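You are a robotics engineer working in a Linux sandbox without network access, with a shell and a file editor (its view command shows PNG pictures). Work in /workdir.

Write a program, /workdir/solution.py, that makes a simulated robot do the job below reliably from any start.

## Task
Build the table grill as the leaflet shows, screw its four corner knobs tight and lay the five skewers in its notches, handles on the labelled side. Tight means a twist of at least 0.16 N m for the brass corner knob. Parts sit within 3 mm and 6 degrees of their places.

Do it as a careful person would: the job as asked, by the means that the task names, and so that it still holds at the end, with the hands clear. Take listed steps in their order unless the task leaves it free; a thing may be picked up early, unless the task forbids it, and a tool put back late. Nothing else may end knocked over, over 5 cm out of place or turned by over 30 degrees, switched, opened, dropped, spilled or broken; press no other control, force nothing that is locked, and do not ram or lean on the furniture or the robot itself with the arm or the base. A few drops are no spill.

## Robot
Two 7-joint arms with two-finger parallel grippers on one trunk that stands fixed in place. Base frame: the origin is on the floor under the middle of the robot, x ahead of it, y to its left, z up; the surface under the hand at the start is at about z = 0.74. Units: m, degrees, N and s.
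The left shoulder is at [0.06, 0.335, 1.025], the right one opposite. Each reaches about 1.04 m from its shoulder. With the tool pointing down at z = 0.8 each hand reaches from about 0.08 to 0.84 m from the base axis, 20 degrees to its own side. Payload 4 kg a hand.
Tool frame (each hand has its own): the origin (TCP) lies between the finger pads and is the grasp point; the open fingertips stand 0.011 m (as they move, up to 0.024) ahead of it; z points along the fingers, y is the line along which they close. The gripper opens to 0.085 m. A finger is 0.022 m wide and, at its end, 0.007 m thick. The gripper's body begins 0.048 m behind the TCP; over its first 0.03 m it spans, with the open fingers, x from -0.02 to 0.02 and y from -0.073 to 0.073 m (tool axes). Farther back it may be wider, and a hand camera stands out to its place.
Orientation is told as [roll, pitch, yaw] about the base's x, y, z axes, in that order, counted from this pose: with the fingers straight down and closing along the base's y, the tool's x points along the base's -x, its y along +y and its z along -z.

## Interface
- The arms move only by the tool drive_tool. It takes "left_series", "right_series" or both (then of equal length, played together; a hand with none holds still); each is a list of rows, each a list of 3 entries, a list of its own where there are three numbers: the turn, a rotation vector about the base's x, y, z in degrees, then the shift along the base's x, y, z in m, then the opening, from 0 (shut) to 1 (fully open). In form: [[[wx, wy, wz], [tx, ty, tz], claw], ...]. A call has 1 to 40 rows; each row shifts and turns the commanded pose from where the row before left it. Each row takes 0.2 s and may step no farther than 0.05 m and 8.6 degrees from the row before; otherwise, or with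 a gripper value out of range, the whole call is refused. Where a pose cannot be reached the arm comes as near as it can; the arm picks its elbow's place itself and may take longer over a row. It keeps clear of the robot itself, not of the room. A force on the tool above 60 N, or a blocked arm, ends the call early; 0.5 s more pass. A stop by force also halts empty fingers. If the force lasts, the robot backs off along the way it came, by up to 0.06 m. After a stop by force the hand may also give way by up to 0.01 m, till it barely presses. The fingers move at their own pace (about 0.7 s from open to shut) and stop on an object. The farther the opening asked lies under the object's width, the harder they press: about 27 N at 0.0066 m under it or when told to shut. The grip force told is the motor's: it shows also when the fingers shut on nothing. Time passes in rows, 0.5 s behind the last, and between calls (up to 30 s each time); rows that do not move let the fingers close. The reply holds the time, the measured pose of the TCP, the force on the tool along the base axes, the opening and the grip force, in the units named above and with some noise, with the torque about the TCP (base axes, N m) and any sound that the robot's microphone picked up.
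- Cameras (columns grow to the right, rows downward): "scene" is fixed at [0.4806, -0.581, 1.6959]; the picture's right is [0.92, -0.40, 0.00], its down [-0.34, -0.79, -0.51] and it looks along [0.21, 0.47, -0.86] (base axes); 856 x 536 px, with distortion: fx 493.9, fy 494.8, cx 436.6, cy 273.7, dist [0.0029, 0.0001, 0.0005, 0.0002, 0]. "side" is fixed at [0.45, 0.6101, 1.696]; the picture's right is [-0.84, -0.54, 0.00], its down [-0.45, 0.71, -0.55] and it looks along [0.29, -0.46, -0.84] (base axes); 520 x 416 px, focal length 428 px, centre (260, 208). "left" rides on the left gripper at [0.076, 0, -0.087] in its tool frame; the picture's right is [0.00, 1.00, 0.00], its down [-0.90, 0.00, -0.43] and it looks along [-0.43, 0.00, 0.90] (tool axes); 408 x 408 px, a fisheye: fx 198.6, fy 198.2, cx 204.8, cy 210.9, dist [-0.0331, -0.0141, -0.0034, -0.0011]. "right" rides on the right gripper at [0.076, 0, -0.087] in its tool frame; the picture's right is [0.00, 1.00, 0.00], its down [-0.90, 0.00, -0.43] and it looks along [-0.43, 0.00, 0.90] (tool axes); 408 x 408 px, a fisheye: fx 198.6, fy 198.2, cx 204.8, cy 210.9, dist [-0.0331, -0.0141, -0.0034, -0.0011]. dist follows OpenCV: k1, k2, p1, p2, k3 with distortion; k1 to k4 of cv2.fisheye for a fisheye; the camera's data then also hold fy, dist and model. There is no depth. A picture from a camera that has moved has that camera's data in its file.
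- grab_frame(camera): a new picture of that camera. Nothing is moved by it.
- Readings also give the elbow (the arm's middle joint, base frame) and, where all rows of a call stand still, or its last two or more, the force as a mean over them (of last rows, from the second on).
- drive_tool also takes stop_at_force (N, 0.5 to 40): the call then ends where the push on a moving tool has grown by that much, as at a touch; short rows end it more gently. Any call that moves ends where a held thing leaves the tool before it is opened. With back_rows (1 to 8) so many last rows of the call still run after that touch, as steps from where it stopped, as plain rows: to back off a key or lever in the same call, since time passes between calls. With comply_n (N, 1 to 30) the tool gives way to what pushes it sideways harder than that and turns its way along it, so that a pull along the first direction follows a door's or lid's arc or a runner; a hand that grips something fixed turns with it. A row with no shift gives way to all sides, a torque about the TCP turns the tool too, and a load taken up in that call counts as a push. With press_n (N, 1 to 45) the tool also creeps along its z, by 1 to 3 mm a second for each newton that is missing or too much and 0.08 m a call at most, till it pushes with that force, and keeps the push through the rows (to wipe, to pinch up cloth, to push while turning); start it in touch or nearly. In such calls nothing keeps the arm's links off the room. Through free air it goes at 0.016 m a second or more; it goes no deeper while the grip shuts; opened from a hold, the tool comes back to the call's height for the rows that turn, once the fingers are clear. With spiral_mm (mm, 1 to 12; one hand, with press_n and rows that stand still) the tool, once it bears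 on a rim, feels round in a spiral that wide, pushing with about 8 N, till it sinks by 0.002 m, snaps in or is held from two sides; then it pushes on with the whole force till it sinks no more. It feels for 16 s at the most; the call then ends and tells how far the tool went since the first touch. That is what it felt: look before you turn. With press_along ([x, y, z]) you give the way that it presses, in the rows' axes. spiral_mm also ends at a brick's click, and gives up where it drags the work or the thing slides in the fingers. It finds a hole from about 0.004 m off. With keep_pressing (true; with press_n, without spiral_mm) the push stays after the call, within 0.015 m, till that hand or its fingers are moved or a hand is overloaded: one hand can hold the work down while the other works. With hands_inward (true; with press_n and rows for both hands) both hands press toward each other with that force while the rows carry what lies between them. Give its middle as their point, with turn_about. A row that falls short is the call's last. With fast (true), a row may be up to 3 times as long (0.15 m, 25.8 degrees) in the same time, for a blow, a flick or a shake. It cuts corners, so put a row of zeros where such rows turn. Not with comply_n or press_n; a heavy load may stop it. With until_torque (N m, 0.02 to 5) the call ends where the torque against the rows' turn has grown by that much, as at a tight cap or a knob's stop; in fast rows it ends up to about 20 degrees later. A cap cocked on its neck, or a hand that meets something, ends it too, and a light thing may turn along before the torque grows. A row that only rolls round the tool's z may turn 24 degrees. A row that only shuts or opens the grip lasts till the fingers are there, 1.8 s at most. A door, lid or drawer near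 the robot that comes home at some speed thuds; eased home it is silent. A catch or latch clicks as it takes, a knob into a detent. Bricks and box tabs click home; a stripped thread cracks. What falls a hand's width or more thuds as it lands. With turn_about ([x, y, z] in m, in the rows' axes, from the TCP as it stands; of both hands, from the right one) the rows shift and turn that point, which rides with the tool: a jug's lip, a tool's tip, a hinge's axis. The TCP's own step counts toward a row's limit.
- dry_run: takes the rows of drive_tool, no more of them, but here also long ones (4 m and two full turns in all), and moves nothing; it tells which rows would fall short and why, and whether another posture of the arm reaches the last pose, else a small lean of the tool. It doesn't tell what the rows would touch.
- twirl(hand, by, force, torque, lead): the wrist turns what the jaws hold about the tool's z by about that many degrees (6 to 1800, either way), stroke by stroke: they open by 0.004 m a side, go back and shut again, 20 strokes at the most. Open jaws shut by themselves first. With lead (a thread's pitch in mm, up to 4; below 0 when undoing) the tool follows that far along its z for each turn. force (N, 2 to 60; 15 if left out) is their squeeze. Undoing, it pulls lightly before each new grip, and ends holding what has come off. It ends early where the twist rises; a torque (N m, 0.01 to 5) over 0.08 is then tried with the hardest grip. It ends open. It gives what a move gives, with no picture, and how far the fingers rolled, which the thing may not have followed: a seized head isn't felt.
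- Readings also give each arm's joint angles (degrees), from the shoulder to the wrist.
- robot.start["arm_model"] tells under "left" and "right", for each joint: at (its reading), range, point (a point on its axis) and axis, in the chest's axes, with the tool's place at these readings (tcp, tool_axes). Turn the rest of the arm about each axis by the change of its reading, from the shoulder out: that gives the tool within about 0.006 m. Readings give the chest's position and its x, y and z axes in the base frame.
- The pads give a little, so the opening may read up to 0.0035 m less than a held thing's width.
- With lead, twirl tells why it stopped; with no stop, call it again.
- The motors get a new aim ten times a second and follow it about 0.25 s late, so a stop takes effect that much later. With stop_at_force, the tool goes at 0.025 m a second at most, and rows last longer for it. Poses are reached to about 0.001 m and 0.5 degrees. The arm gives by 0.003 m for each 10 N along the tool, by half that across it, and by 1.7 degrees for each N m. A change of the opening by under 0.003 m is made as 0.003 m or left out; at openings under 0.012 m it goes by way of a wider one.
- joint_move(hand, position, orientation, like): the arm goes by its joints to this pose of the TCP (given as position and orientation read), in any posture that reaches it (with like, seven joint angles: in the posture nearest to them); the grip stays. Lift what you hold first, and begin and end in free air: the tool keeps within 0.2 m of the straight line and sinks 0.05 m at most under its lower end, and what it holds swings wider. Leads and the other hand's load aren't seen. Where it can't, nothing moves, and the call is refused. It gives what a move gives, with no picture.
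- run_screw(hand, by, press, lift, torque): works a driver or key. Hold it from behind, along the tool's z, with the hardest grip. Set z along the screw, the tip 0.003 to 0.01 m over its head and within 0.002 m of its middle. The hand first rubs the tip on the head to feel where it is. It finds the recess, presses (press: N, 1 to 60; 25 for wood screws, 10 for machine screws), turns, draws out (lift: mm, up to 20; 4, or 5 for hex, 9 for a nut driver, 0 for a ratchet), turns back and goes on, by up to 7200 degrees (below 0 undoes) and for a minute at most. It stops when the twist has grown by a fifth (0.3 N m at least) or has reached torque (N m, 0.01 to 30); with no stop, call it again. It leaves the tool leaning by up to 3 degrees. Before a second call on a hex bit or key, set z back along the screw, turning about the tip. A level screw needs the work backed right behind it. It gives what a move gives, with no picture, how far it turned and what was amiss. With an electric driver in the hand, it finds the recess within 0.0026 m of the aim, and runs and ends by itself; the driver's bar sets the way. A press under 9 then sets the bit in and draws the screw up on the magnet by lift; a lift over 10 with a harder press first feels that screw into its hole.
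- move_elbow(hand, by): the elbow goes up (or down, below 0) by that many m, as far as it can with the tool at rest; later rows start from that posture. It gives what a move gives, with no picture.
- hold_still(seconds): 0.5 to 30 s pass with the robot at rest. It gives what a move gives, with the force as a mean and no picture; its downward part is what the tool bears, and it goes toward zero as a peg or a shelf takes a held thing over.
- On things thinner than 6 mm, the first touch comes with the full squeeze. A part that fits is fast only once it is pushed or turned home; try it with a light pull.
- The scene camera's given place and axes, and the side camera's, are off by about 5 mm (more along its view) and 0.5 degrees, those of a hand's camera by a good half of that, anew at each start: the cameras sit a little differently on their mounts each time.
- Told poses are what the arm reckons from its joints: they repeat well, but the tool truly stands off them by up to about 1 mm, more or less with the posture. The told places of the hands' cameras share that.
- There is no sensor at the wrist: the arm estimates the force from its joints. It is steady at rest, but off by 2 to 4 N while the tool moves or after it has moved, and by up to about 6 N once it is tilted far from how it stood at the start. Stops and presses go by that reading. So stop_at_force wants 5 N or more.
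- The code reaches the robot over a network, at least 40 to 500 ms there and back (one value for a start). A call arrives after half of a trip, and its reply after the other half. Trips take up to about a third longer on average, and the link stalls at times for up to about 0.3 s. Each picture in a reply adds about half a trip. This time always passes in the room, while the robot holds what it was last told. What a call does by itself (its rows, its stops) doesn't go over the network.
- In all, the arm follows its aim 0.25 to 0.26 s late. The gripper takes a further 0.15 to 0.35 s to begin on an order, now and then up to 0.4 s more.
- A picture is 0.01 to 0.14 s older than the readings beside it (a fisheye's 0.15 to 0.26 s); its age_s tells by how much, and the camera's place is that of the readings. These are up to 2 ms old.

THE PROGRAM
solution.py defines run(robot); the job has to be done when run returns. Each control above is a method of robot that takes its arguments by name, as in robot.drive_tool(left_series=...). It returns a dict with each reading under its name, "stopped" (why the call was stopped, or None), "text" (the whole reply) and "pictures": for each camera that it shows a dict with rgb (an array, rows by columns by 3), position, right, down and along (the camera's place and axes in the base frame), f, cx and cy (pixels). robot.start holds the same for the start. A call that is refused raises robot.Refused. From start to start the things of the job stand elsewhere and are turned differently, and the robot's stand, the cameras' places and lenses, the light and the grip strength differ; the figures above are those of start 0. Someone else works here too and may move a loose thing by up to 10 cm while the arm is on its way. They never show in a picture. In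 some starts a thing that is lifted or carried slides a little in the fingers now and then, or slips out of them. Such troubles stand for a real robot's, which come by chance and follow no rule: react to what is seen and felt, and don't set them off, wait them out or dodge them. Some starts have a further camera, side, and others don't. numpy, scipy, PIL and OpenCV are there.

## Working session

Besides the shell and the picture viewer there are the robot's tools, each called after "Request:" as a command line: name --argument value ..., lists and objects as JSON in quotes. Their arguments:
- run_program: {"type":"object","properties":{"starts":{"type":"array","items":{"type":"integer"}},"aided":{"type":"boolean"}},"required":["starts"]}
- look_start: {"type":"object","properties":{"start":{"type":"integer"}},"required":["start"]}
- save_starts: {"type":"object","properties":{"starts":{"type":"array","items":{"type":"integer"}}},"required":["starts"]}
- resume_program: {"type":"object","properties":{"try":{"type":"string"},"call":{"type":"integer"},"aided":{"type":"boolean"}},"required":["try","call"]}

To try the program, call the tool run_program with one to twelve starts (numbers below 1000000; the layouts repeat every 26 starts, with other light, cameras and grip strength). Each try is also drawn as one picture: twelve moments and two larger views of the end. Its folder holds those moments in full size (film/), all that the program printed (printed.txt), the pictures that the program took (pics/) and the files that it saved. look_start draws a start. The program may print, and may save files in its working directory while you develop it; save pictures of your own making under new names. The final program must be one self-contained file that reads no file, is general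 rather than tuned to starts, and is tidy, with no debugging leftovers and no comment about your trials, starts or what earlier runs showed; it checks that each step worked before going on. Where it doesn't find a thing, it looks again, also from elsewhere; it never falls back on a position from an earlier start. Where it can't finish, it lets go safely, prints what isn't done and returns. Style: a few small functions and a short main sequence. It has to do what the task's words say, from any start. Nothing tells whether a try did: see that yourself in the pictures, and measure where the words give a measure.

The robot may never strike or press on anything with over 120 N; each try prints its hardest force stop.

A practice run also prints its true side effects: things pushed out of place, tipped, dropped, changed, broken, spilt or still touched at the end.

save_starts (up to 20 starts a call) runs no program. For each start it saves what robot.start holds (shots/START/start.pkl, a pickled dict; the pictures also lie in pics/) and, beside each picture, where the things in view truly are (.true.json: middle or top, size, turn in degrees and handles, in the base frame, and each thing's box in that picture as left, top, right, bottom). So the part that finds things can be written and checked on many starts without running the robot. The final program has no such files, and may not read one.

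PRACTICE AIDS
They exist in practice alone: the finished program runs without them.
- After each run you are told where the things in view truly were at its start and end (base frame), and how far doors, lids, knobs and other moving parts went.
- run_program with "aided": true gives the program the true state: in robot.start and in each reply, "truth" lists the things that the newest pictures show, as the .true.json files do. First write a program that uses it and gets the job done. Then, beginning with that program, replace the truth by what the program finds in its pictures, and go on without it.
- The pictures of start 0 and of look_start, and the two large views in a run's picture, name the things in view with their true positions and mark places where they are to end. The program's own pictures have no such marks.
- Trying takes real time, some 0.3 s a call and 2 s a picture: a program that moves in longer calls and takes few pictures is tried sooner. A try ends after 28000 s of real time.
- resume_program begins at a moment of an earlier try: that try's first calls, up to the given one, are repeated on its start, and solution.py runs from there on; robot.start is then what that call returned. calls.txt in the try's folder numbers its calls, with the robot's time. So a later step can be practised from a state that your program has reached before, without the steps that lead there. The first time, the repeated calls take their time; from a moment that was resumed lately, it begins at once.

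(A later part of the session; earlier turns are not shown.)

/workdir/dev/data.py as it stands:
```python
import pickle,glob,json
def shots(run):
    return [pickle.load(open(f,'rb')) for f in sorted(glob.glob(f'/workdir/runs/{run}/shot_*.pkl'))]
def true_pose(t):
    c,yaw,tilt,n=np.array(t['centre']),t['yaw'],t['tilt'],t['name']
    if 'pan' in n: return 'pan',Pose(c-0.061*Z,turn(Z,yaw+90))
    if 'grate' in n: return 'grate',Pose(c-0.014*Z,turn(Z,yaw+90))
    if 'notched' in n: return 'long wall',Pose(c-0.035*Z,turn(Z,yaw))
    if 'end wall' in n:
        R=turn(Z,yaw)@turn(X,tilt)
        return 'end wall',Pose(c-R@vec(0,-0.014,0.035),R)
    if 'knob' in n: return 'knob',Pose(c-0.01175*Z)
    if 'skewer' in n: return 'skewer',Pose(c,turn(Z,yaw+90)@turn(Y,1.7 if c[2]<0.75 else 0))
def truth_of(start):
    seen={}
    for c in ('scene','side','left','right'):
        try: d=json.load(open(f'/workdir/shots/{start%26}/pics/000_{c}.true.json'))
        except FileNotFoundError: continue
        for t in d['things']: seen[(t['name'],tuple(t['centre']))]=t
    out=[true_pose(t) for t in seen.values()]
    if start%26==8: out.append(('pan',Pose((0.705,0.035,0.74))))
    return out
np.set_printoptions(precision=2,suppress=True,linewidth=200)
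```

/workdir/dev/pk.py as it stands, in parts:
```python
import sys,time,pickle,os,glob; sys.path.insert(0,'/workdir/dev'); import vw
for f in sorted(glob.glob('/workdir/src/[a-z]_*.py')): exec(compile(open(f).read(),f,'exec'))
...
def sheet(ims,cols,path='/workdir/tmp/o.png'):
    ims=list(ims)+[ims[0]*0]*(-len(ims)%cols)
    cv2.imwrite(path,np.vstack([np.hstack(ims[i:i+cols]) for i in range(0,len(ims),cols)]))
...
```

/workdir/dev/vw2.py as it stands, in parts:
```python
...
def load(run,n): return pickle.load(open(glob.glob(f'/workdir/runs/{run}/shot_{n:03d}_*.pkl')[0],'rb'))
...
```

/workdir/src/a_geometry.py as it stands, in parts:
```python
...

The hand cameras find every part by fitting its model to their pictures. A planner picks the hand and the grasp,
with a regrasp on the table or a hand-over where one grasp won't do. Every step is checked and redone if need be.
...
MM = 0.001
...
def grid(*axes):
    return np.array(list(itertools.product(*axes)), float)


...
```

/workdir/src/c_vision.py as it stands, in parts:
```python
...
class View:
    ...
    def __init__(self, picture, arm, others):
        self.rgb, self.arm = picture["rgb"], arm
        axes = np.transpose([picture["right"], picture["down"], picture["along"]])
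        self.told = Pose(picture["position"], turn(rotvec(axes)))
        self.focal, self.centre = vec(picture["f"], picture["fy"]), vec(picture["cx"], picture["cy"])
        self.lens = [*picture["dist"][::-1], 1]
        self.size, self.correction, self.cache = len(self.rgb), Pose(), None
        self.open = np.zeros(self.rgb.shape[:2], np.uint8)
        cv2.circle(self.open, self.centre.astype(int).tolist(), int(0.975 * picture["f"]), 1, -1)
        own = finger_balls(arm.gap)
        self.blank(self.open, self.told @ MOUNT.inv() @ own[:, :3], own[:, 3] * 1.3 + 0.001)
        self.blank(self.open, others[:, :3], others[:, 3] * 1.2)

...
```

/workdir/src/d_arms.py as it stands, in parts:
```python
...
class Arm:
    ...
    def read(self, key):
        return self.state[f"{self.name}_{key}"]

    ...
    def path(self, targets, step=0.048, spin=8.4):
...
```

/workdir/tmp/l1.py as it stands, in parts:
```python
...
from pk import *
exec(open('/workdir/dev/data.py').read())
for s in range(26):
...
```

```bash
cd /workdir && cat > tmp/l2.py <<'EOF'
import sys; sys.path.insert(0,'/workdir/dev')
from pk import *
import json
exec(open('/workdir/dev/data.py').read())
ims=[]
for s in range(26):
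    T=truth_of(s); pan=[p for k,p in T if k=='pan'][0]; st=pickle.load(open(f'/workdir/shots/{s}/start.pkl','rb'))
    c=st['pictures']['scene']; P=pan@(grid([-68],np.linspace(-130,130,260),np.linspace(48,10,38))*MM)
    q=(P-c['position'])@np.transpose([c['right'],c['down'],c['along']]); u=q[:,:2]/q[:,2:]*c['f']+(c['cx'],c['cy'])
    im=cv2.remap(np.ascontiguousarray(c['rgb'][:,:,::-1]),*u.reshape(260,38,2).transpose(2,1,0).astype(np.float32),cv2.INTER_CUBIC)
    im=np.ascontiguousarray(im); cv2.putText(im,str(s),(2,14),0,0.5,(0,255,0),1); ims.append(im)
sheet(ims,4,'/workdir/tmp/o2.png')
EOF
python3 tmp/l2.py;  N=1 S=1.2 C=3 python3 dev/pk.py 021_start14 11 12 13 14 15 4
```

```text
(no output)
```

View /workdir/tmp/o.png

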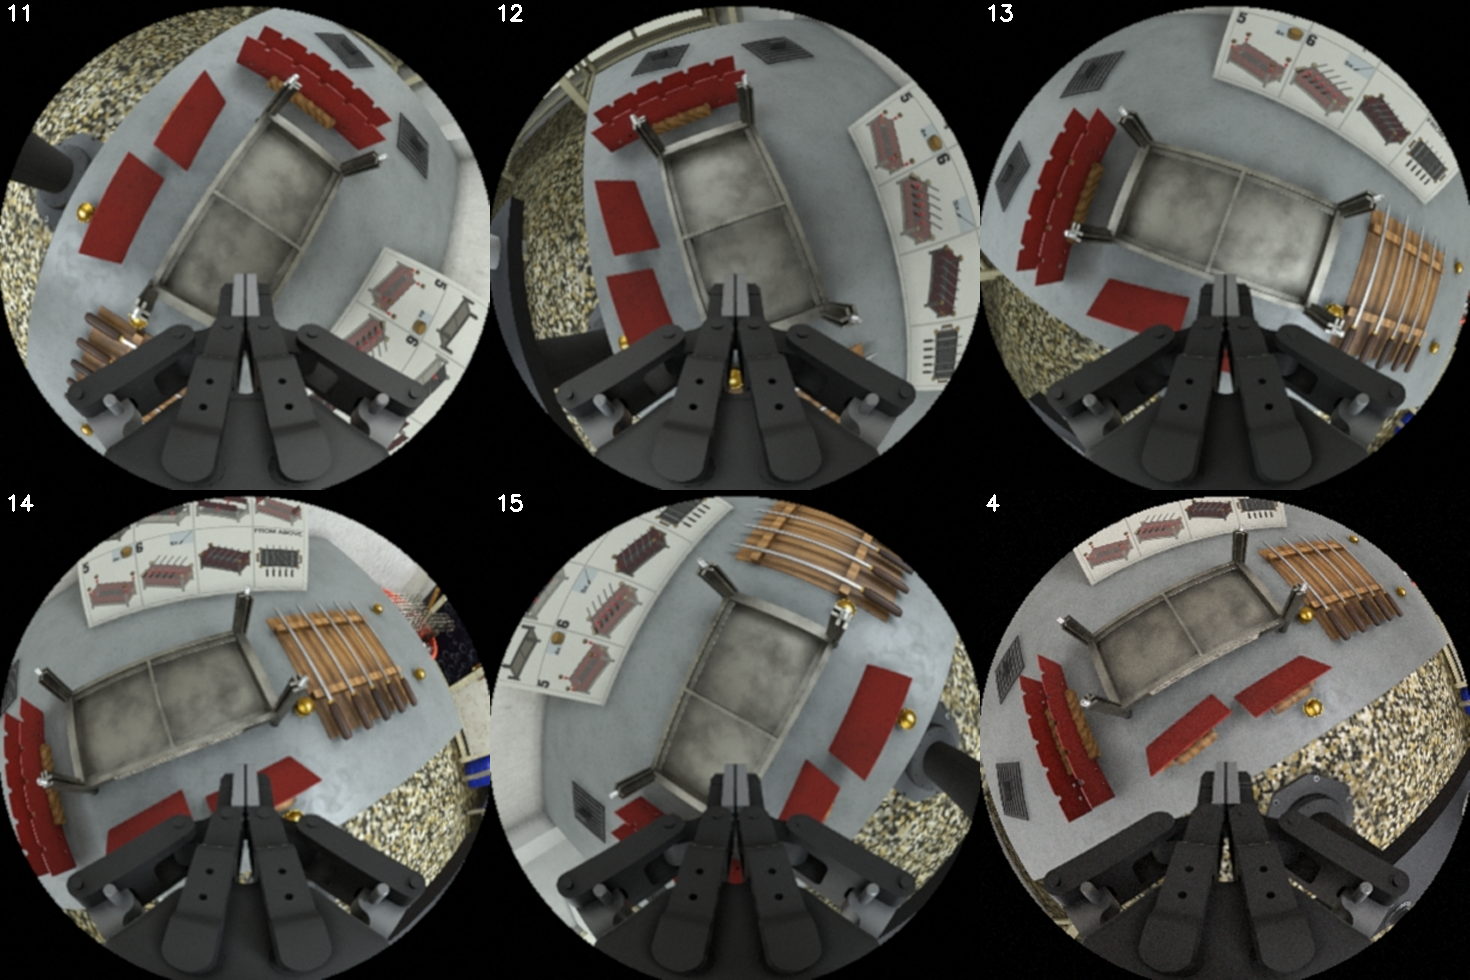

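View /workdir/tmp/o2.png

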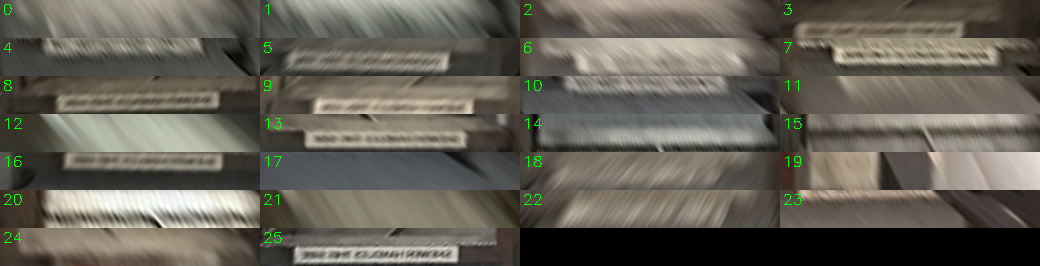

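```bash
cd /workdir && ls -la src dev tmp | head -120 && wc -l src/*.py && cat src/a_geometry.py src/b_parts.py
```

```text
dev:
total 100
drwxr-xr-x 2 agent agent 4096 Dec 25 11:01 .
drwxr-xr-x 9 agent agent 4096 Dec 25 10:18 ..
-rw-r--r-- 1 agent agent 2539 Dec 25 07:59 base.py
-rw-r--r-- 1 agent agent 1151 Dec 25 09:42 data.py
-rw-r--r-- 1 agent agent 2089 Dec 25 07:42 e1.py
-rw-r--r-- 1 agent agent 1760 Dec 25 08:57 e10.py
-rw-r--r-- 1 agent agent 1274 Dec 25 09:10 e11.py
-rw-r--r-- 1 agent agent 2753 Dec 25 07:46 e2.py
-rw-r--r-- 1 agent agent 1173 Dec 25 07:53 e3.py
-rw-r--r-- 1 agent agent 1848 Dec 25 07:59 e4.py
-rw-r--r-- 1 agent agent  974 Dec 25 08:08 e5.py
-rw-r--r-- 1 agent agent 2070 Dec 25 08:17 e6.py
-rw-r--r-- 1 agent agent 1340 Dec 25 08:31 e7.py
-rw-r--r-- 1 agent agent 2589 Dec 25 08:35 e8.py
-rw-r--r-- 1 agent agent 1797 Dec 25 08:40 e9.py
-rw-r--r-- 1 agent agent 1337 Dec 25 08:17 hand.py
-rw-r--r-- 1 agent agent 5860 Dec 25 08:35 motion.py
-rw-r--r-- 1 agent agent 3238 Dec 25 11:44 notes.py
-rw-r--r-- 1 agent agent 2509 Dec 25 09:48 offline.py
-rw-r--r-- 1 agent agent 3066 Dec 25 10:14 pk.py
-rw-r--r-- 1 agent agent 3360 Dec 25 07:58 vw.py
-rw-r--r-- 1 agent agent  396 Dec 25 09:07 vw2.py
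-rw-r--r-- 1 agent agent 1866 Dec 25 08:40 x.py
-rw-r--r-- 1 agent agent 4082 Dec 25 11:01 x20.py

src:
total 104
drwxr-xr-x 2 agent agent  4096 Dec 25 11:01 .
drwxr-xr-x 9 agent agent  4096 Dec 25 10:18 ..
-rw-r--r-- 1 agent agent  6252 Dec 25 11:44 a_geometry.py
-rw-r--r-- 1 agent agent 18880 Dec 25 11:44 b_parts.py
-rw-r--r-- 1 agent agent 19222 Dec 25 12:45 c_vision.py
-rw-r--r-- 1 agent agent 10859 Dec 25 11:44 d_arms.py
-rw-r--r-- 1 agent agent 10940 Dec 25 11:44 e_shop.py
-rw-r--r-- 1 agent agent  4593 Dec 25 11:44 f_plan.py
-rw-r--r-- 1 agent agent 14294 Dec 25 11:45 g_skills.py

tmp:
total 28244
drwxr-xr-x 5 agent agent    4096 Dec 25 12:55 .
drwxr-xr-x 9 agent agent    4096 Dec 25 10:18 ..
-rw-r--r-- 1 agent agent     636 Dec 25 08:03 a.py
-rw-r--r-- 1 agent agent     849 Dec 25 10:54 a1.py
-rw-r--r-- 1 agent agent    1230 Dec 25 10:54 a2.py
-rw-r--r-- 1 agent agent   63968 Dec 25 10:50 arm.npy
-rw-r--r-- 1 agent agent     242 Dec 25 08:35 c.py
-rw-r--r-- 1 agent agent    6757 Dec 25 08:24 cal.py
-rw-r--r-- 1 agent agent   11458 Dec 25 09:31 cal017.pkl
-rw-r--r-- 1 agent agent    2130 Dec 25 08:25 cal2.py
-rw-r--r-- 1 agent agent     942 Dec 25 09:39 cal_10.pkl
-rw-r--r-- 1 agent agent     942 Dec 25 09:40 cal_13.pkl
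-rw-r--r-- 1 agent agent     942 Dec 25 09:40 cal_16.pkl
-rw-r--r-- 1 agent agent     942 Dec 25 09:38 cal_18.pkl
-rw-r--r-- 1 agent agent     942 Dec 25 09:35 cal_19.pkl
-rw-r--r-- 1 agent agent     942 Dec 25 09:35 cal_2.pkl
-rw-r--r-- 1 agent agent     942 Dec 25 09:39 cal_22.pkl
-rw-r--r-- 1 agent agent     942 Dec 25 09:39 cal_23.pkl
-rw-r--r-- 1 agent agent     942 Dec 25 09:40 cal_24.pkl
-rw-r--r-- 1 agent agent     942 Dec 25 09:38 cal_3.pkl
-rw-r--r-- 1 agent agent     942 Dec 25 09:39 cal_6.pkl
-rw-r--r-- 1 agent agent    3278 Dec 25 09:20 col.py
-rw-r--r-- 1 agent agent    5750 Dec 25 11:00 e20.py
-rw-r--r-- 1 agent agent    4533 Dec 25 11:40 e21.py
-rw-r--r-- 1 agent agent   11662 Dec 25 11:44 e22.py
-rw-r--r-- 1 agent agent     828 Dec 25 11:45 e23.py
-rw-r--r-- 1 agent agent    3335 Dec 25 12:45 e24.py
-rw-r--r-- 1 agent agent     374 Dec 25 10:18 ed.py
-rw-r--r-- 1 agent agent    6421 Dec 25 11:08 found_10.pkl
-rw-r--r-- 1 agent agent    6421 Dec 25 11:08 found_13.pkl
-rw-r--r-- 1 agent agent    6074 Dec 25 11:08 found_16.pkl
-rw-r--r-- 1 agent agent    6421 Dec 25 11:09 found_18.pkl
-rw-r--r-- 1 agent agent    6421 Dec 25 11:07 found_19.pkl
-rw-r--r-- 1 agent agent    6421 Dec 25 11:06 found_2.pkl
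-rw-r--r-- 1 agent agent    6074 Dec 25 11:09 found_22.pkl
-rw-r--r-- 1 agent agent    6421 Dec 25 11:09 found_23.pkl
-rw-r--r-- 1 agent agent    6421 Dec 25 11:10 found_24.pkl
-rw-r--r-- 1 agent agent    6421 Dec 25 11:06 found_3.pkl
-rw-r--r-- 1 agent agent    6421 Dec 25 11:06 found_6.pkl
-rw-r--r-- 1 agent agent    1074 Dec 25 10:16 g1.py
-rw-r--r-- 1 agent agent    1283 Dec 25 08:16 h.py
-rw-r--r-- 1 agent agent    1015 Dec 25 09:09 j.py
-rw-r--r-- 1 agent agent    1832 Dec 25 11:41 k.txt
-rw-r--r-- 1 agent agent   20881 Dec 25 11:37 knobviews.pkl
-rw-r--r-- 1 agent agent     605 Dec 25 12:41 l1.py
-rw-r--r-- 1 agent agent     741 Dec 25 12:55 l2.py
-rw-r--r-- 1 agent agent 1101555 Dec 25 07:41 leaf.png
-rw-r--r-- 1 agent agent     354 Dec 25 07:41 leaf.py
-rw-r--r-- 1 agent agent     332 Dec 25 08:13 m.py
-rw-r--r-- 1 agent agent    1387 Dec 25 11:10 new.txt
-rw-r--r-- 1 agent agent 2075468 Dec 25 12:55 o.png
-rw-r--r-- 1 agent agent     776 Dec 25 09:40 o1
-rw-r--r-- 1 agent agent     644 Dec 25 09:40 o2
-rw-r--r-- 1 agent agent  356240 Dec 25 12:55 o2.png
drwxr-xr-x 2 agent agent    4096 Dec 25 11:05 old
-rw-r--r-- 1 agent agent    1390 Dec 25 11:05 old.txt
-rw-r--r-- 1 agent agent 4385200 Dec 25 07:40 ov0.png
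-rw-r--r-- 1 agent agent 4599727 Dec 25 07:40 ov12.png
-rw-r--r-- 1 agent agent 4770900 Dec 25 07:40 ov18.png
-rw-r--r-- 1 agent agent 1644318 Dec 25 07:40 ov24.png
-rw-r--r-- 1 agent agent 4612286 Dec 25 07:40 ov6.png
-rw-r--r-- 1 agent agent     340 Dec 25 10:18 p1.py
-rw-r--r-- 1 agent agent    1515 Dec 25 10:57 r1.py
-rw-r--r-- 1 agent agent    2159 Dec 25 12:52 r10.py
-rw-r--r-- 1 agent agent    1818 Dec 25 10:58 r2.py
-rw-r--r-- 1 agent agent    1044 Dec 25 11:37 r3.py
-rw-r--r-- 1 agent agent    1326 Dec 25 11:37 r4.py
-rw-r--r-- 1 agent agent     628 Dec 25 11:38 r5.py
-rw-r--r-- 1 agent agent    2255 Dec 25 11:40 r6.py
-rw-r--r-- 1 agent agent   25155 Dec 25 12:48 r7.pkl
-rw-r--r-- 1 agent agent    2272 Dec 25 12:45 r7.py
-rw-r--r-- 1 agent agent    2067 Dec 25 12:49 r8.py
-rw-r--r-- 1 agent agent    1185 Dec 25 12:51 r9.py
drwxr-xr-x 2 agent agent    4096 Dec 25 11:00 src_bak1
drwxr-xr-x 2 agent agent    4096 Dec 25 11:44 src_bak2
-rw-r--r-- 1 agent agent     533 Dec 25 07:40 t.py
-rw-r--r-- 1 agent agent     654 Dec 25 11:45 t1.py
-rw-r--r-- 1 agent agent     480 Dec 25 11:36 tr.py
-rw-r--r-- 1 agent agent     596 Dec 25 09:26 tt.py
  195 src/a_geometry.py
  365 src/b_parts.py
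  346 src/c_vision.py
  199 src/d_arms.py
  210 src/e_shop.py
   81 src/f_plan.py
  324 src/g_skills.py
 1720 total
"""Builds the table grill: grates, long walls, end walls, corner knobs, skewers.

The hand cameras find every part by fitting its model to their pictures. A planner picks the hand and the grasp,
with a regrasp on the table or a hand-over where one grasp won't do. Every step is checked and redone if need be.
Lengths are in metres and angles in degrees, except in the part drawings, which are in millimetres.
"""
import collections
import contextlib
import functools
import itertools

import cv2
import numpy as np
from scipy.ndimage import map_coordinates
from scipy.spatial.transform import Rotation

cv2.setNumThreads(1)
X, Y, Z = np.eye(3)
MM = 0.001
TABLE = 0.74
PLUS_MINUS = (1, -1)


class Trouble(Exception):
    """A step did not work out; the job goes on from a fresh look."""


class Stuck(Trouble):
    """An arm did not get where it was sent."""


class NoWay(Trouble):
    """An arm has no clear way to a pose."""


class Slip(Trouble):
    """A part is no longer in the hand."""


class Gone(Trouble):
    """A thing is not where it was last seen."""

    def __str__(self):
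        return f"the {self.args[0].kind.name} is not where it was"


# ---------------------------------------------------------------- geometry

def vec(*values):
    return np.array(values, float)


def norm(v):
    return np.sqrt(dot(v, v))


def dot(a, b):
    return np.einsum("...i,...i", a, b)


def unit(v):
    return v / (norm(v)[..., None] + 1e-12)


def sin(degrees):
    return np.sin(np.radians(degrees))


def cos(degrees):
    return np.cos(np.radians(degrees))


def angle(a, b):
    return np.degrees(np.arctan2(norm(np.cross(a, b)), dot(a, b)))


def turn(axis, degrees=1.0):
    spin = np.asarray(axis, float) * np.radians(degrees)[..., None]
    return Rotation.from_rotvec(spin.reshape(-1, 3)).as_matrix().reshape(spin.shape + (3,))


def rotvec(R):
    return Rotation.from_matrix(R).as_rotvec(degrees=True)


def grid(*axes):
    return np.array(list(itertools.product(*axes)), float)


class Pose:
    """A rigid frame with origin p and rotation R, or an array of such frames."""

    def __init__(self, p=(0, 0, 0), R=np.eye(3)):
        p, R = np.asarray(p, float), np.asarray(R, float)
        shape = np.broadcast_shapes(p.shape[:-1], R.shape[:-2])
        self.p, self.R = np.broadcast_to(p, shape + (3,)), np.broadcast_to(R, shape + (3, 3))
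        self.x, self.y, self.z = np.moveaxis(self.R, -1, 0)

    @staticmethod
    def join(poses):
        return Pose(np.vstack([a.p.reshape(-1, 3) for a in poses]), np.vstack([a.R.reshape(-1, 3, 3) for a in poses]))

    def __len__(self):
        return len(self.p)

    def __getitem__(self, index):
        return Pose(self.p[index], self.R[index])

    def __matmul__(self, other):
        if isinstance(other, Pose):
            return Pose(self.p + (self.R @ other.p[..., None])[..., 0], self.R @ other.R)
        other = np.asarray(other)
        return other @ np.swapaxes(self.R, -1, -2) + (self.p if other.ndim == 1 else self.p[..., None, :])

    def __iter__(self):
        return (self[i] for i in range(len(self)))

    def __add__(self, shift):
        return Pose(self.p + shift, self.R)

    def inv(self):
        back = np.linalg.inv(self.R)
        return Pose(-(back @ self.p[..., None])[..., 0], back)

    def back(self, distance):
        return self + self.z * -np.asarray(distance)[..., None]

    def nudged(self, twist):
        """Shifted and turned along its own axes by a vector of three millimetres and three degrees."""
        return self @ Pose(twist[..., :3] * MM, turn(twist[..., 3:]))

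    def twist_to(self, other):
        step = self.inv() @ other
        return np.concatenate([step.p / MM, rotvec(step.R)], axis=-1)


def twists_about(frame):
    """The unit twists along a frame's axes, as twists along the axes in which the frame is given."""
    return Pose().twist_to(frame.nudged(0.01 * np.eye(6)) @ frame.inv()) * 100


def spun(axis, degrees, about=(0, 0, 0)):
    return Pose(about) @ Pose(R=turn(axis, degrees)) @ Pose(-np.asarray(about))


class Solids:
    """Boxes, given by their frames and half sizes, and rounded off by a radius; a ball is a box of no size."""

    def __init__(self, frames, half, radius=0.0):
        self.frames, self.half, self.radius = frames, half, np.broadcast_to(radius, len(half))

    @staticmethod
    def drawn(ranges):
        """From rows of x, y and z ranges in millimetres."""
        ranges = np.array(ranges, float) * MM
        return Solids(Pose(ranges.mean(2)), np.ptp(ranges, axis=2) / 2)

    @staticmethod
    def of_balls(balls):
        return Solids(Pose(balls[:, :3]), 0 * balls[:, :3], balls[:, 3])

    @staticmethod
    def join(groups):
        return Solids(Pose.join([g.frames for g in groups]), np.vstack([g.half for g in groups]),
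                      np.concatenate([g.radius for g in groups]))

    def __getitem__(self, index):
        return Solids(self.frames[index], self.half[index], self.radius[index])

    def at(self, pose):
        return Solids(pose @ self.frames, self.half, self.radius)

    def local(self, points):
        return (np.reshape(points, (1, -1, 3)) - self.frames.p[:, None]) @ self.frames.R

    def distances(self, points):
        excess = np.abs(self.local(points)) - self.half[:, None]
        return norm(np.maximum(excess, 0)) + np.minimum(excess.max(-1), 0) - self.radius[:, None]

    def gaps(self, pose, balls):
        """The gap between each box nearby and a set of balls at a pose."""
        centres = pose @ balls[:, :3]
        near = self[self.distances(centres.mean(0))[:, 0] < norm(centres - centres.mean(0)).max() + 0.08]
        return (near.distances(centres) - balls[:, 3]).min(1)

    def clearance(self, poses, balls):
        return np.array([self.gaps(pose, balls).min(initial=0.05) for pose in poses])

    def hide(self, points, eye):
        """Which points are out of sight from the eye."""
        start = self.local(points)
        way = self.local(eye) - start + 1e-12
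        reach = (self.half + 0.8 * self.radius[:, None] - 1e-5)[:, None] / np.abs(way)
        enter, leave = (-start / way - reach).max(-1), (-start / way + reach).min(-1)
        return ((leave > np.maximum(enter, 0)) & (enter < 1)).any(0)


# ---------------------------------------------------------------- the hand

MOUNT = Pose((0.0763, 0, -0.0866), np.array([[0, 1, 0], [-0.9028, 0, -0.43], [-0.43, 0, 0.9028]]).T)
OPEN = 0.085
RELEASE = 0.012
IN_PADS = vec(1, 0, 1, 0, 1, 0)     # the twists that keep a thing flat on the pads


def tip_reach(gap):
    """How far the fingertips stand ahead of the TCP at this opening."""
    return np.sqrt(0.0575 ** 2 - (gap / 2 - 0.0055) ** 2) - 0.033


@functools.lru_cache(None)
def hand_balls(gap):
    """Rows of x, y, z and radius in the tool frame that fill the fingers, the wrist and the camera."""
    g, tip = gap / 2, tip_reach(gap)
    bend = np.arctan2(tip + 0.033, g - 0.0055) - 0.992
    knee = vec(0.0306 + 0.0317 * np.cos(bend), -0.0835 + 0.0317 * np.sin(bend))
    heel, joint, root = vec(g + 0.0257, tip - 0.051), vec(g + 0.0077, tip - 0.0445), vec(0.0132, -0.0775)
    finger = [(x, g + 0.004, tip - z, 0.004) for x in (-0.0075, 0, 0.0075) for z in (0.004, 0.010, 0.017)]
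    finger += [(x, g + 0.007, tip - 0.028, 0.007) for x in (-0.005, 0.005)]
    finger += [(x, *(heel + t * (knee - heel)), 0.009) for x in (-0.006, 0.006) for t in (0, 0.33, 0.67, 1)]
    finger += [(x, *(joint + t * (root - joint)), 0.008) for x in (-0.012, 0, 0.012) for t in (0, 0.25, 0.5, 0.75)]
    finger += [(0, 0.035, -0.088, 0.018)]
    wrist = [(0, 0, -0.103, 0.038), (0, 0, -0.125, 0.04)] + [(0, 0, -z, 0.048) for z in np.arange(0.16, 0.33, 0.03)]
    camera = [(0.05, 0, -0.115, 0.016), (0.08, 0, -0.097, 0.022), (-0.045, 0, -0.11, 0.02)]
    camera += [(0.06, y, -0.16, 0.028) for y in (-0.025, 0, 0.025)]
    return np.array(finger + [(x, -y, z, r) for x, y, z, r in finger] + wrist + camera)


def finger_balls(gap):
    """The part of the hand that its own camera sees."""
    balls = hand_balls(round(gap, 3))
    return balls[(balls[:, 0] < 0.04) & (balls[:, 2] > -0.11)]


def tool_frame(p, z, y):
    return Pose(p, np.stack([np.cross(y, z), y, z], -1))


Grasp = collections.namedtuple("Grasp", "pick hold width opening cost")


def pinches(x, depth, width, leans, cost=0.0, frame=Pose(), play=0.018):
    """Grasps from above that close along a frame's y, with the fingertips' lower corner at a height in millimetres."""
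    grasps = []
    for lean, side, flip in grid(leans, PLUS_MINUS, PLUS_MINUS)[2 * (leans[0] == 0):]:
        z = vec(side * sin(lean), 0, -cos(lean))
        tip = vec(x + 6 * z[0], 0, depth + 11 * sin(lean)) * MM
        hold = frame @ tool_frame(tip - z * tip_reach(width), z, flip * Y)
        grasps.append(Grasp(hold, hold, width, width + play, cost + (lean / 35) ** 2))
< truncated lines 379-408 >
... middle + half


def box_patches(ranges, colour, step):
    """Rows of place, normal times area and colour layer that cover the faces of a box."""
    ranges, rows = np.array(ranges, float), []
    sizes = np.ptp(ranges, axis=1)
    ticks = [np.linspace(lo + 1, hi - 1, int(np.ceil((hi - lo) / step))) for lo, hi in ranges]
    for axis, side in itertools.product(range(3), (0, 1)):
        points = grid(*[ranges[i, side:side + 1] if i == axis else ticks[i] for i in range(3)])
        area = sizes.prod() / sizes[axis] / len(points) * (2 * side - 1) * np.eye(3)[axis]
        rows += [(*point, *area, LAYER[colour]) for point in points]
    return rows


def turned_patches(profile, colour, frame=Pose(), count=12, weight=1.0):
    """The same for a profile of (radius, height) corners that is turned about a frame's z."""
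    rows = []
    for (r0, z0), (r1, z1) in zip(profile, profile[1:]):
        rings = int(np.ceil(np.hypot(r1 - r0, z1 - z0) / 5))
        for i in range(rings):
            r, z = vec(r0, z0) + (i + 0.5) / rings * vec(r1 - r0, z1 - z0)
            area = vec(z1 - z0, 0, r0 - r1) * 2 * np.pi * r / rings / count * weight
            for R in turn(Z, (np.arange(count) + 0.4 * len(rows) / count) * 360 / count):
                rows.append((*(frame @ (R @ vec(r, 0, z))), *(frame.R @ R @ area), LAYER[colour]))
    return rows


def strokes(start, end, step):
    """Rows of place and direction times length along a line that shows in pictures."""
    start, end = vec(*start), vec(*end)
    count = int(np.ceil(norm(end - start) / step))
    return [(*(start + (i + 0.5) / count * (end - start)), *(end - start) / count) for i in range(count)]


def sharp_edges(solids, step):
    """Points on the outer edges of touching boxes, each with the normals of its two faces."""
    rows = []
    for middle, half in zip(solids.frames.p, solids.half):
        for axis, s, t in itertools.product(np.eye(3), PLUS_MINUS, PLUS_MINUS):
            a, b = s * np.roll(axis, 1), t * np.roll(axis, 2)
            for along in np.linspace(-1, 1, int(2 * half @ axis / step) + 2)[1:-1]:
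                rows.append((middle + half * (along * axis + a + b), a, b))
    points, a, b = np.moveaxis(np.array(rows), 1, 0)
    filled = sum(solids.distances(points + 1e-4 * (s * a + t * b)).min(0) < 0 for s, t in grid(PLUS_MINUS, PLUS_MINUS))
    return np.array(rows)[filled % 2 == 1]


def turned_edges(profile, frame=Pose(), count=16):
    """The same for a turned profile, taken as a body of flat facets."""
    corners, facet = np.array([(r, 0, z) for r, z in profile]) * MM, turn(Z, 180 / count)
    normals, rows = unit(np.cross(Y, np.diff(corners, axis=0))), []
    for start, end, normal in zip(corners, corners[1:], normals):
        rows += [(p, facet @ normal, normal @ facet) for p in np.linspace(start, end, int(norm(end - start) / 0.003) + 2)[1:-1]]
    rows += zip(corners[1:], normals, normals[1:])
    rows = np.vstack([np.array(rows) @ (frame.R @ R).T for R in turn(Z, np.arange(count) * 360 / count)])
    return rows + (frame.p, 0 * X, 0 * X)


def disc(radius, heights):
    """Boxes that nearly fill a disc."""
    return [(span(radius * cos(a)), span(radius * sin(a)), heights) for a in (20, 45, 70)]


def pan_drawing():
    boxes = [(span(61.25), span(120), (19.5, 21)), (span(61.25), span(2), (19.5, 40))]
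    for s in PLUS_MINUS:
        boxes += [(span(3.25, 64.5 * s), span(133), (19.5, 40)), (span(67.75), span(6.5, 126.5 * s), (19.5, 40)),
                  (span(3.5, 57.8 * s), span(120), (19.5, 33.5))]
    for sx, sy in grid(PLUS_MINUS, PLUS_MINUS):
        boxes.append((span(4.45, 65 * sx), span(4.45, 130 * sy), (0, 110.5)))
        for lip in (-3, 3):
            boxes.append((span(1.45, 65 * sx + lip), span(3.2, 122.4 * sy), (40, 110.5)))
            boxes.append((span(3.2, 57.4 * sx), span(1.45, 130 * sy + lip), (40, 110.5)))
    return boxes


class Kind:
    """What is known of one sort of part. Its origin is the middle of its underside, z is up."""
    name = ""
    boxes = ()
    edge_boxes = ()          # its finer shape
    edges = None             # what gives the precise pose, if not the edges of those boxes
    channel = vec(1, 1, 1) / 3
    outline_only = False
    patches = ()
    marks = ()               # patches that tell the twins apart
    lines = ()
    line_width = 0.0         # what a millimetre of line is worth in square millimetres of colour
    colour = ""              # the colour to look for, and where it lies on the part
    spot = (0, 0, 0)
    spot_size = 20
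    least_share, sure_share = 0.25, 0.5
    mimics = ()              # other colours that the cover may show
    cover = None             # balls that cover it in a picture
    homes = ()               # where it is kept, in the bench's frame
    loose = True
    heights = (0,)
    tilts = (0,)             # turns about x in which the part may lie
    yaws = range(0, 360, 15)
    spread = (8, 8, 8, 8, 8, 8)
    twins = Pose(R=[np.eye(3)])     # poses that look much alike
    same = Pose(R=[np.eye(3)])      # poses that are just as good
    grasps = ()
    seats = ()               # its places in the grill, in the pan's frame
    hover = 0.02             # how far above its place it is lined up
    rests = Pose(R=[np.eye(3)])     # how it may be put down on the table
    slide = (3, 0.5, 3, 0.5, 3, 0.5)   # how far off it may sit in the fingers, in the tool's axes
    tolerance = (2.5, 2.5, 2.2, 3, 3, 3)   # how far off its seat it may seem, in its own axes
    watched = False          # whether the other hand's camera has to watch it being lined up

    def __init__(self):
        self.solids = Solids.drawn(self.boxes)
        if self.edge_boxes:
            self.edge_solids = Solids.drawn(self.edge_boxes)
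            self.edges = sharp_edges(self.edge_solids, 0.004) if self.edges is None else self.edges
        self.patches, self.marks, lines = np.array(self.patches), np.array(self.marks), np.reshape(self.lines, (-1, 6))
        self.line_points, self.line_steps, self.spot = lines[:, :3] * MM, lines[:, 3:], vec(*self.spot) * MM
        areas = norm(self.patches[:, 3:6])
        self.mean_size = areas.sum() / 4 + 0.6 * self.line_width * norm(self.line_steps).sum()
        self.cover = MM * (np.c_[self.patches[:, :3], 0.7 * np.sqrt(areas) + 1] if self.cover is None else self.cover)
        self.corners = np.vstack([c + h * grid(*[PLUS_MINUS] * 3) for c, h in zip(self.solids.frames.p, self.solids.half)])
        self.spread, self.slide = vec(*self.spread), vec(*self.slide)
        self.hull = np.array([(*MM * vec(*row[:3]), 0.002) for box in self.boxes * self.loose for row in box_patches(box, "red", 16)])
        self.landmarks = self.hull[::1 + len(self.hull) // 16, :3] + MM * Z if self.loose else None
        body = hand_balls(0.02)[hand_balls(0.02)[:, 2] < -0.05]
        self.grasps = [g for g in self.grasps if self.solids.gaps(g.hold, body).min(initial=1) > 0.003]
        if self.grasps:
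            self.picks, self.holds = (Pose.join([g[i] for g in self.grasps]) for i in (0, 1))


class Pan(Kind):
    name = "pan"
    edge_boxes = pan_drawing()
    boxes = edge_boxes + [(span(3, 65 * s), span(3, 130 * t), (110, 122)) for s, t in grid(PLUS_MINUS, PLUS_MINUS)]
    patches = box_patches((span(68), span(133), (20, 38)), "steel", 20)
    lines = [row for x in (-67.7, -61.2, 61.2, 67.7) for row in strokes((x, -120, 40), (x, 120, 40), 20)] + [
        row for y in (-133, -120, 0, 120, 133) for row in strokes((-55, y, 40), (55, y, 40), 20)]
    line_width = 15
    colour, spot, spot_size, heights = "steel", (0, 0, 30), 110, (30,)
    mimics, cover = ("handle", "iron"), grid((-65, 65), (-130, 130), range(5, 115, 8), [8])
    yaws = range(-90, 90, 10)
    spread = (12, 12, 0, 0, 0, 5)


class Grate(Kind):
    name = "grate"
    fin = (span(19.5), span(6), (6, 28))
    boxes = [fin, (span(60), span(57.5), (0, 6))]
    edge_boxes = [fin] + [(span(4.25, 55.75 * s), span(57.5), (0, 6)) for s in PLUS_MINUS] + [
        (span(52), span(3.8, 13.42 * i), (0, 6)) for i in range(-4, 5)]
    patches = box_patches(boxes[1], "iron", 12)
    lines = [row for y in np.arange(-57.5, 58, 11.5) for row in strokes((-50, y, 6), (50, y, 6), 20)] + [
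        row for x in (-60, 60) for row in strokes((x, -57, 6), (x, 57, 6), 12)]
    line_width = 12
    colour, spot, spot_size, heights = "iron", (0, 0, 6), 90, (6, 40)
    yaws = range(0, 180, 10)
    spread = (8, 8, 5, 5, 5, 5)
    same = spun(Z, (0, 180))
    grasps = pinches(0, 9, 0.012, range(0, 51, 10)) + pinches(0, 9, 0.039, range(0, 41, 10), 1, spun(Z, 90))
    seats = [Pose((0, y, 0.0335)) for y in (-0.061, 0.061)]


def outline(half):
    corners = [(-half, 0, 0), (half, 0, 0), (half, 0, 70), (-half, 0, 70)]
    return [row for i in range(4) for row in strokes(corners[i - 1], corners[i], 10)]


class Wall(Kind):
    line_width = 10
    channel = vec(1, -1, 0)
    outline_only = True
    colour, spot, spot_size, heights = "red", (0, 0, 35), 40, (5, 20, 40, 75)
    twins = spun((X, X, Y, Z), (0, 180, 180, 180), (0, 0, 0.035))
    spread = (10, 10, 10, 12, 6, 6)
    tolerance = (10, 2.5, 2.2, 3, 2, 2)
    hover, watched, slide = 0.097, True, (4, 0.3, 4, 0.3, 4, 0.3)


class LongWall(Wall):
    name = "long wall"
    boxes = [(span(124.5), span(1), (0, 70))]
    edge_boxes = [(span(124.5), span(1), (0, 62))] + [(span(17.5, x), span(1), (62, 70)) for x in (-66, -22, 22, 66)] + [
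        (span(16, 108.5 * s), span(1), (62, 70)) for s in PLUS_MINUS]
    marks = [(x + shift, 1.1 * s, 66, 0, s, 0, LAYER[colour]) for x, s in grid(range(-88, 89, 44), PLUS_MINUS)
             for shift, colour in ((-11, "red"), (-1, "not red"), (1, "not red"), (11, "red"))]
    patches = box_patches(boxes[0], "red", 14)
    lines = outline(124.5)
    homes = [Pose((-0.035, y, 0.003)) for y in (0.21, 0.262)]
    tilts, yaws = range(-90, 91, 30), range(0, 180, 10)
    same = spun(Z, (0, 180))
    grasps = [g for x in (0, -22, 22) for g in pinches(x, 46, 0.002, range(0, 56, 11), abs(x) / 30)]
    grasps += slanted_pinches(pinches(0, 56, 0.002, range(0, 46, 15), 1), (-60, -40, -20, 20, 40, 60))
    seats = [Pose((x, 0, 0.04), turn(Z, 90)) for x in (0.065, -0.065)]


class EndWall(Wall):
    """Its handle is on the side of -y."""
    name = "end wall"
    edge_boxes = [(span(59.5), span(1), (0, 70))]
    boxes = edge_boxes + [(span(34), span(6.5, -22), span(6.5, 48)), (span(34), (-22, -1), span(2, 48))]
    patches = box_patches(boxes[0], "red", 10)
    marks = turned_patches([(6, -29), (6, 29)], "brown", Pose((0, -22, 48), turn(Y, 90)), 8)
    lines = outline(59.5)
    homes = [Pose((-0.15, y, 0.003), turn(Z, -90)) for y in (-0.08, 0.08)]
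    tilts, yaws = range(-90, 91, 22), range(0, 180, 10)
    grasps = [g for x in (0, -18, 18) for g in pinches(x, 55, 0.002, range(0, 46, 15), abs(x) / 20)]
    grasps = slanted_pinches(grasps, (-60, -45, -30, -15, 0, 20, 40, 60))
    seats = [Pose((0, -0.13, 0.04)), Pose((0, 0.13, 0.04), turn(Z, 180))]
    rests = spun(X, [58], -0.001 * Y) + 0.001 * Z


PITCH, THREAD = 0.001, 0.006    # how far a knob sinks in one turn, and in all
TIGHT = 0.2


class Knob(Kind):
    name = "knob"
    boxes = [(span(12), span(12), (0, 23.5))]
    edge_boxes = disc(10.7, (0.2, 2.8)) + disc(6, (2.8, 8.7)) + disc(11.6, (8.7, 19)) + disc(7, (19, 21.5))
    edges = turned_edges([(3.3, 2), (3.3, 0), (11, 0), (11, 3), (6.5, 3), (6.5, 8.5), (12, 8.5), (12, 19), (8, 21.7), (3, 23.3), (0, 23.5)], count=24)
    channel = vec(0, 1, -1)
    patches = turned_patches([(4, 0), (11, 0), (12, 8.5), (12, 19), (8, 21.7), (0, 23.5)], "brass", count=14)
    colour, spot, spot_size, heights = "brass", (0, 0, 11.75), 16, (12, 32, 55, 85, 122)
    yaws = (0,)
    spread = (4, 4, 4, 0, 0, 0)
    same = spun(Z, range(0, 360, 20))
    grasps = pinches(0, 5, 0.024, (0, 5, 10, 16, 24, 32, 40), play=0.014)
    seats = [Pose((0.065 * sx, 0.13 * sy, 0.1165)) for sx, sy in grid(PLUS_MINUS, PLUS_MINUS)]
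    hover, watched, slide, tolerance = 0.015, True, (2, 0.3, 1, 0, 0, 0), (3, 3, 3.5, 10, 10, 360)


class Skewer(Kind):
    """Its origin is on its axis, and x points to its tip."""
    name = "skewer"
    boxes = [((-121.5, -64), span(7.3), span(7.3)), ((-64, 121.5), span(2.5), span(2.5))]
    axis, handle = spun(Y, 90), [(0, -121.5), (4.5, -121.5), (7.3, -116), (7.3, -77), (5, -68.5)]
    edge_boxes = [((-64.5, 110), span(2.5), span(2.5)), ((-116, -72), span(4.8), span(4.8))]
    edges = np.vstack([sharp_edges(Solids.drawn(edge_boxes[:1]), 0.005), turned_edges(handle + [(4.5, -68), (4.5, -64.5), (2.5, -64.5)], axis)])
    patches = turned_patches(handle, "handle", axis, 10) + turned_patches([(4.5, -68), (4.5, -64.5)], "brass", axis, 10)
    lines = [row for y in (-2.7, 2.7) for row in strokes((-60, y, 0), (110, y, 0), 8)]
    line_width = 3
    homes = [Pose((-0.005, -0.212 - 0.044 * i, 0.02)) for i in range(5)]
    colour, spot, spot_size, heights = "handle", (-95, 0, 0), 14, (7, 20, 50, 100)
    yaws = range(0, 360, 3)
    spread = (5, 3, 3, 0, 1.5, 1.5)
    same = spun(X, (0, 180))
    grasps = [g for x in (-90, -104) for g in pinches(x, -4.5, 0.0148, range(0, 37, 12), (-90 - x) / 40, play=0.014)]
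    seats = [Pose((-0.0207, 0.044 * i, 0.102)) for i in (2, 1, 0, -1, -2)]
    rests = spun(Y, [1.7]) + 0.0047 * Z
    watched, slide, tolerance = True, (2, 0.3, 1, 0, 1, 0.7), (2.2, 3, 4, 360, 3, 2)


class Bench(Kind):
    """The table with the stands, the racks and the skewer board that are fixed to it."""
    name = "bench"
    wood = [(span(12, -150), span(40, 80 * s), (0, 19)) for s in PLUS_MINUS]
    wood += [(span(60, -35), span(12, y), (0, 19)) for y in (210, 262)] + [((-115, 105), (-405, -195), (0, 3))]
    wood += [(span(6, x), (-405, -195), (0, 18)) for x in (-50, 70)]
    boxes = [((-235, 465), span(610), (-50, 0))] + wood
    patches = [row for box in wood[:5] for row in box_patches(box, "wood", 14) if row[5] > 0]
    loose, colour, spread = False, "wood", (10, 10, 0, 0, 0, 1)


class Leaflet(Kind):
    """Its y runs up its face from the middle of its lower edge."""
    name = "leaflet"
    boxes = [(span(210), (0, 320), (-300, 0))]
    patches = [(x + u, y + v, 0, 0, 0, 500, LAYER["dark"]) for x, y in ((51, 62), (153, 68), (-153, 195), (51, 210))
               for u, v in grid((-25, 0, 25), (-9, 9))]
    lines = [row for y in (0, 143) for row in strokes((-210, y, 0), (210, y, 0), 15)] + [
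        row for x in (-210, -102, 0, 102, 210) for row in strokes((x, 0, 0), (x, 143, 0), 15)]
    line_width = 15
    loose, colour = False, "dark"
    mimics, cover = ("handle", "iron", "red", "brass"), grid(range(-190, 191, 20), range(40, 280, 20), [0], [16])
    upright = Pose(R=turn(Z, -90) @ turn(X, 60))
    spread = (10, 0, 8, 0, 3, 0)


PAN, GRATE, LONG_WALL, END_WALL, KNOB, SKEWER = Pan(), Grate(), LongWall(), EndWall(), Knob(), Skewer()
BENCH, LEAFLET = Bench(), Leaflet()
PARTS = (GRATE, LONG_WALL, END_WALL, KNOB, SKEWER)
```

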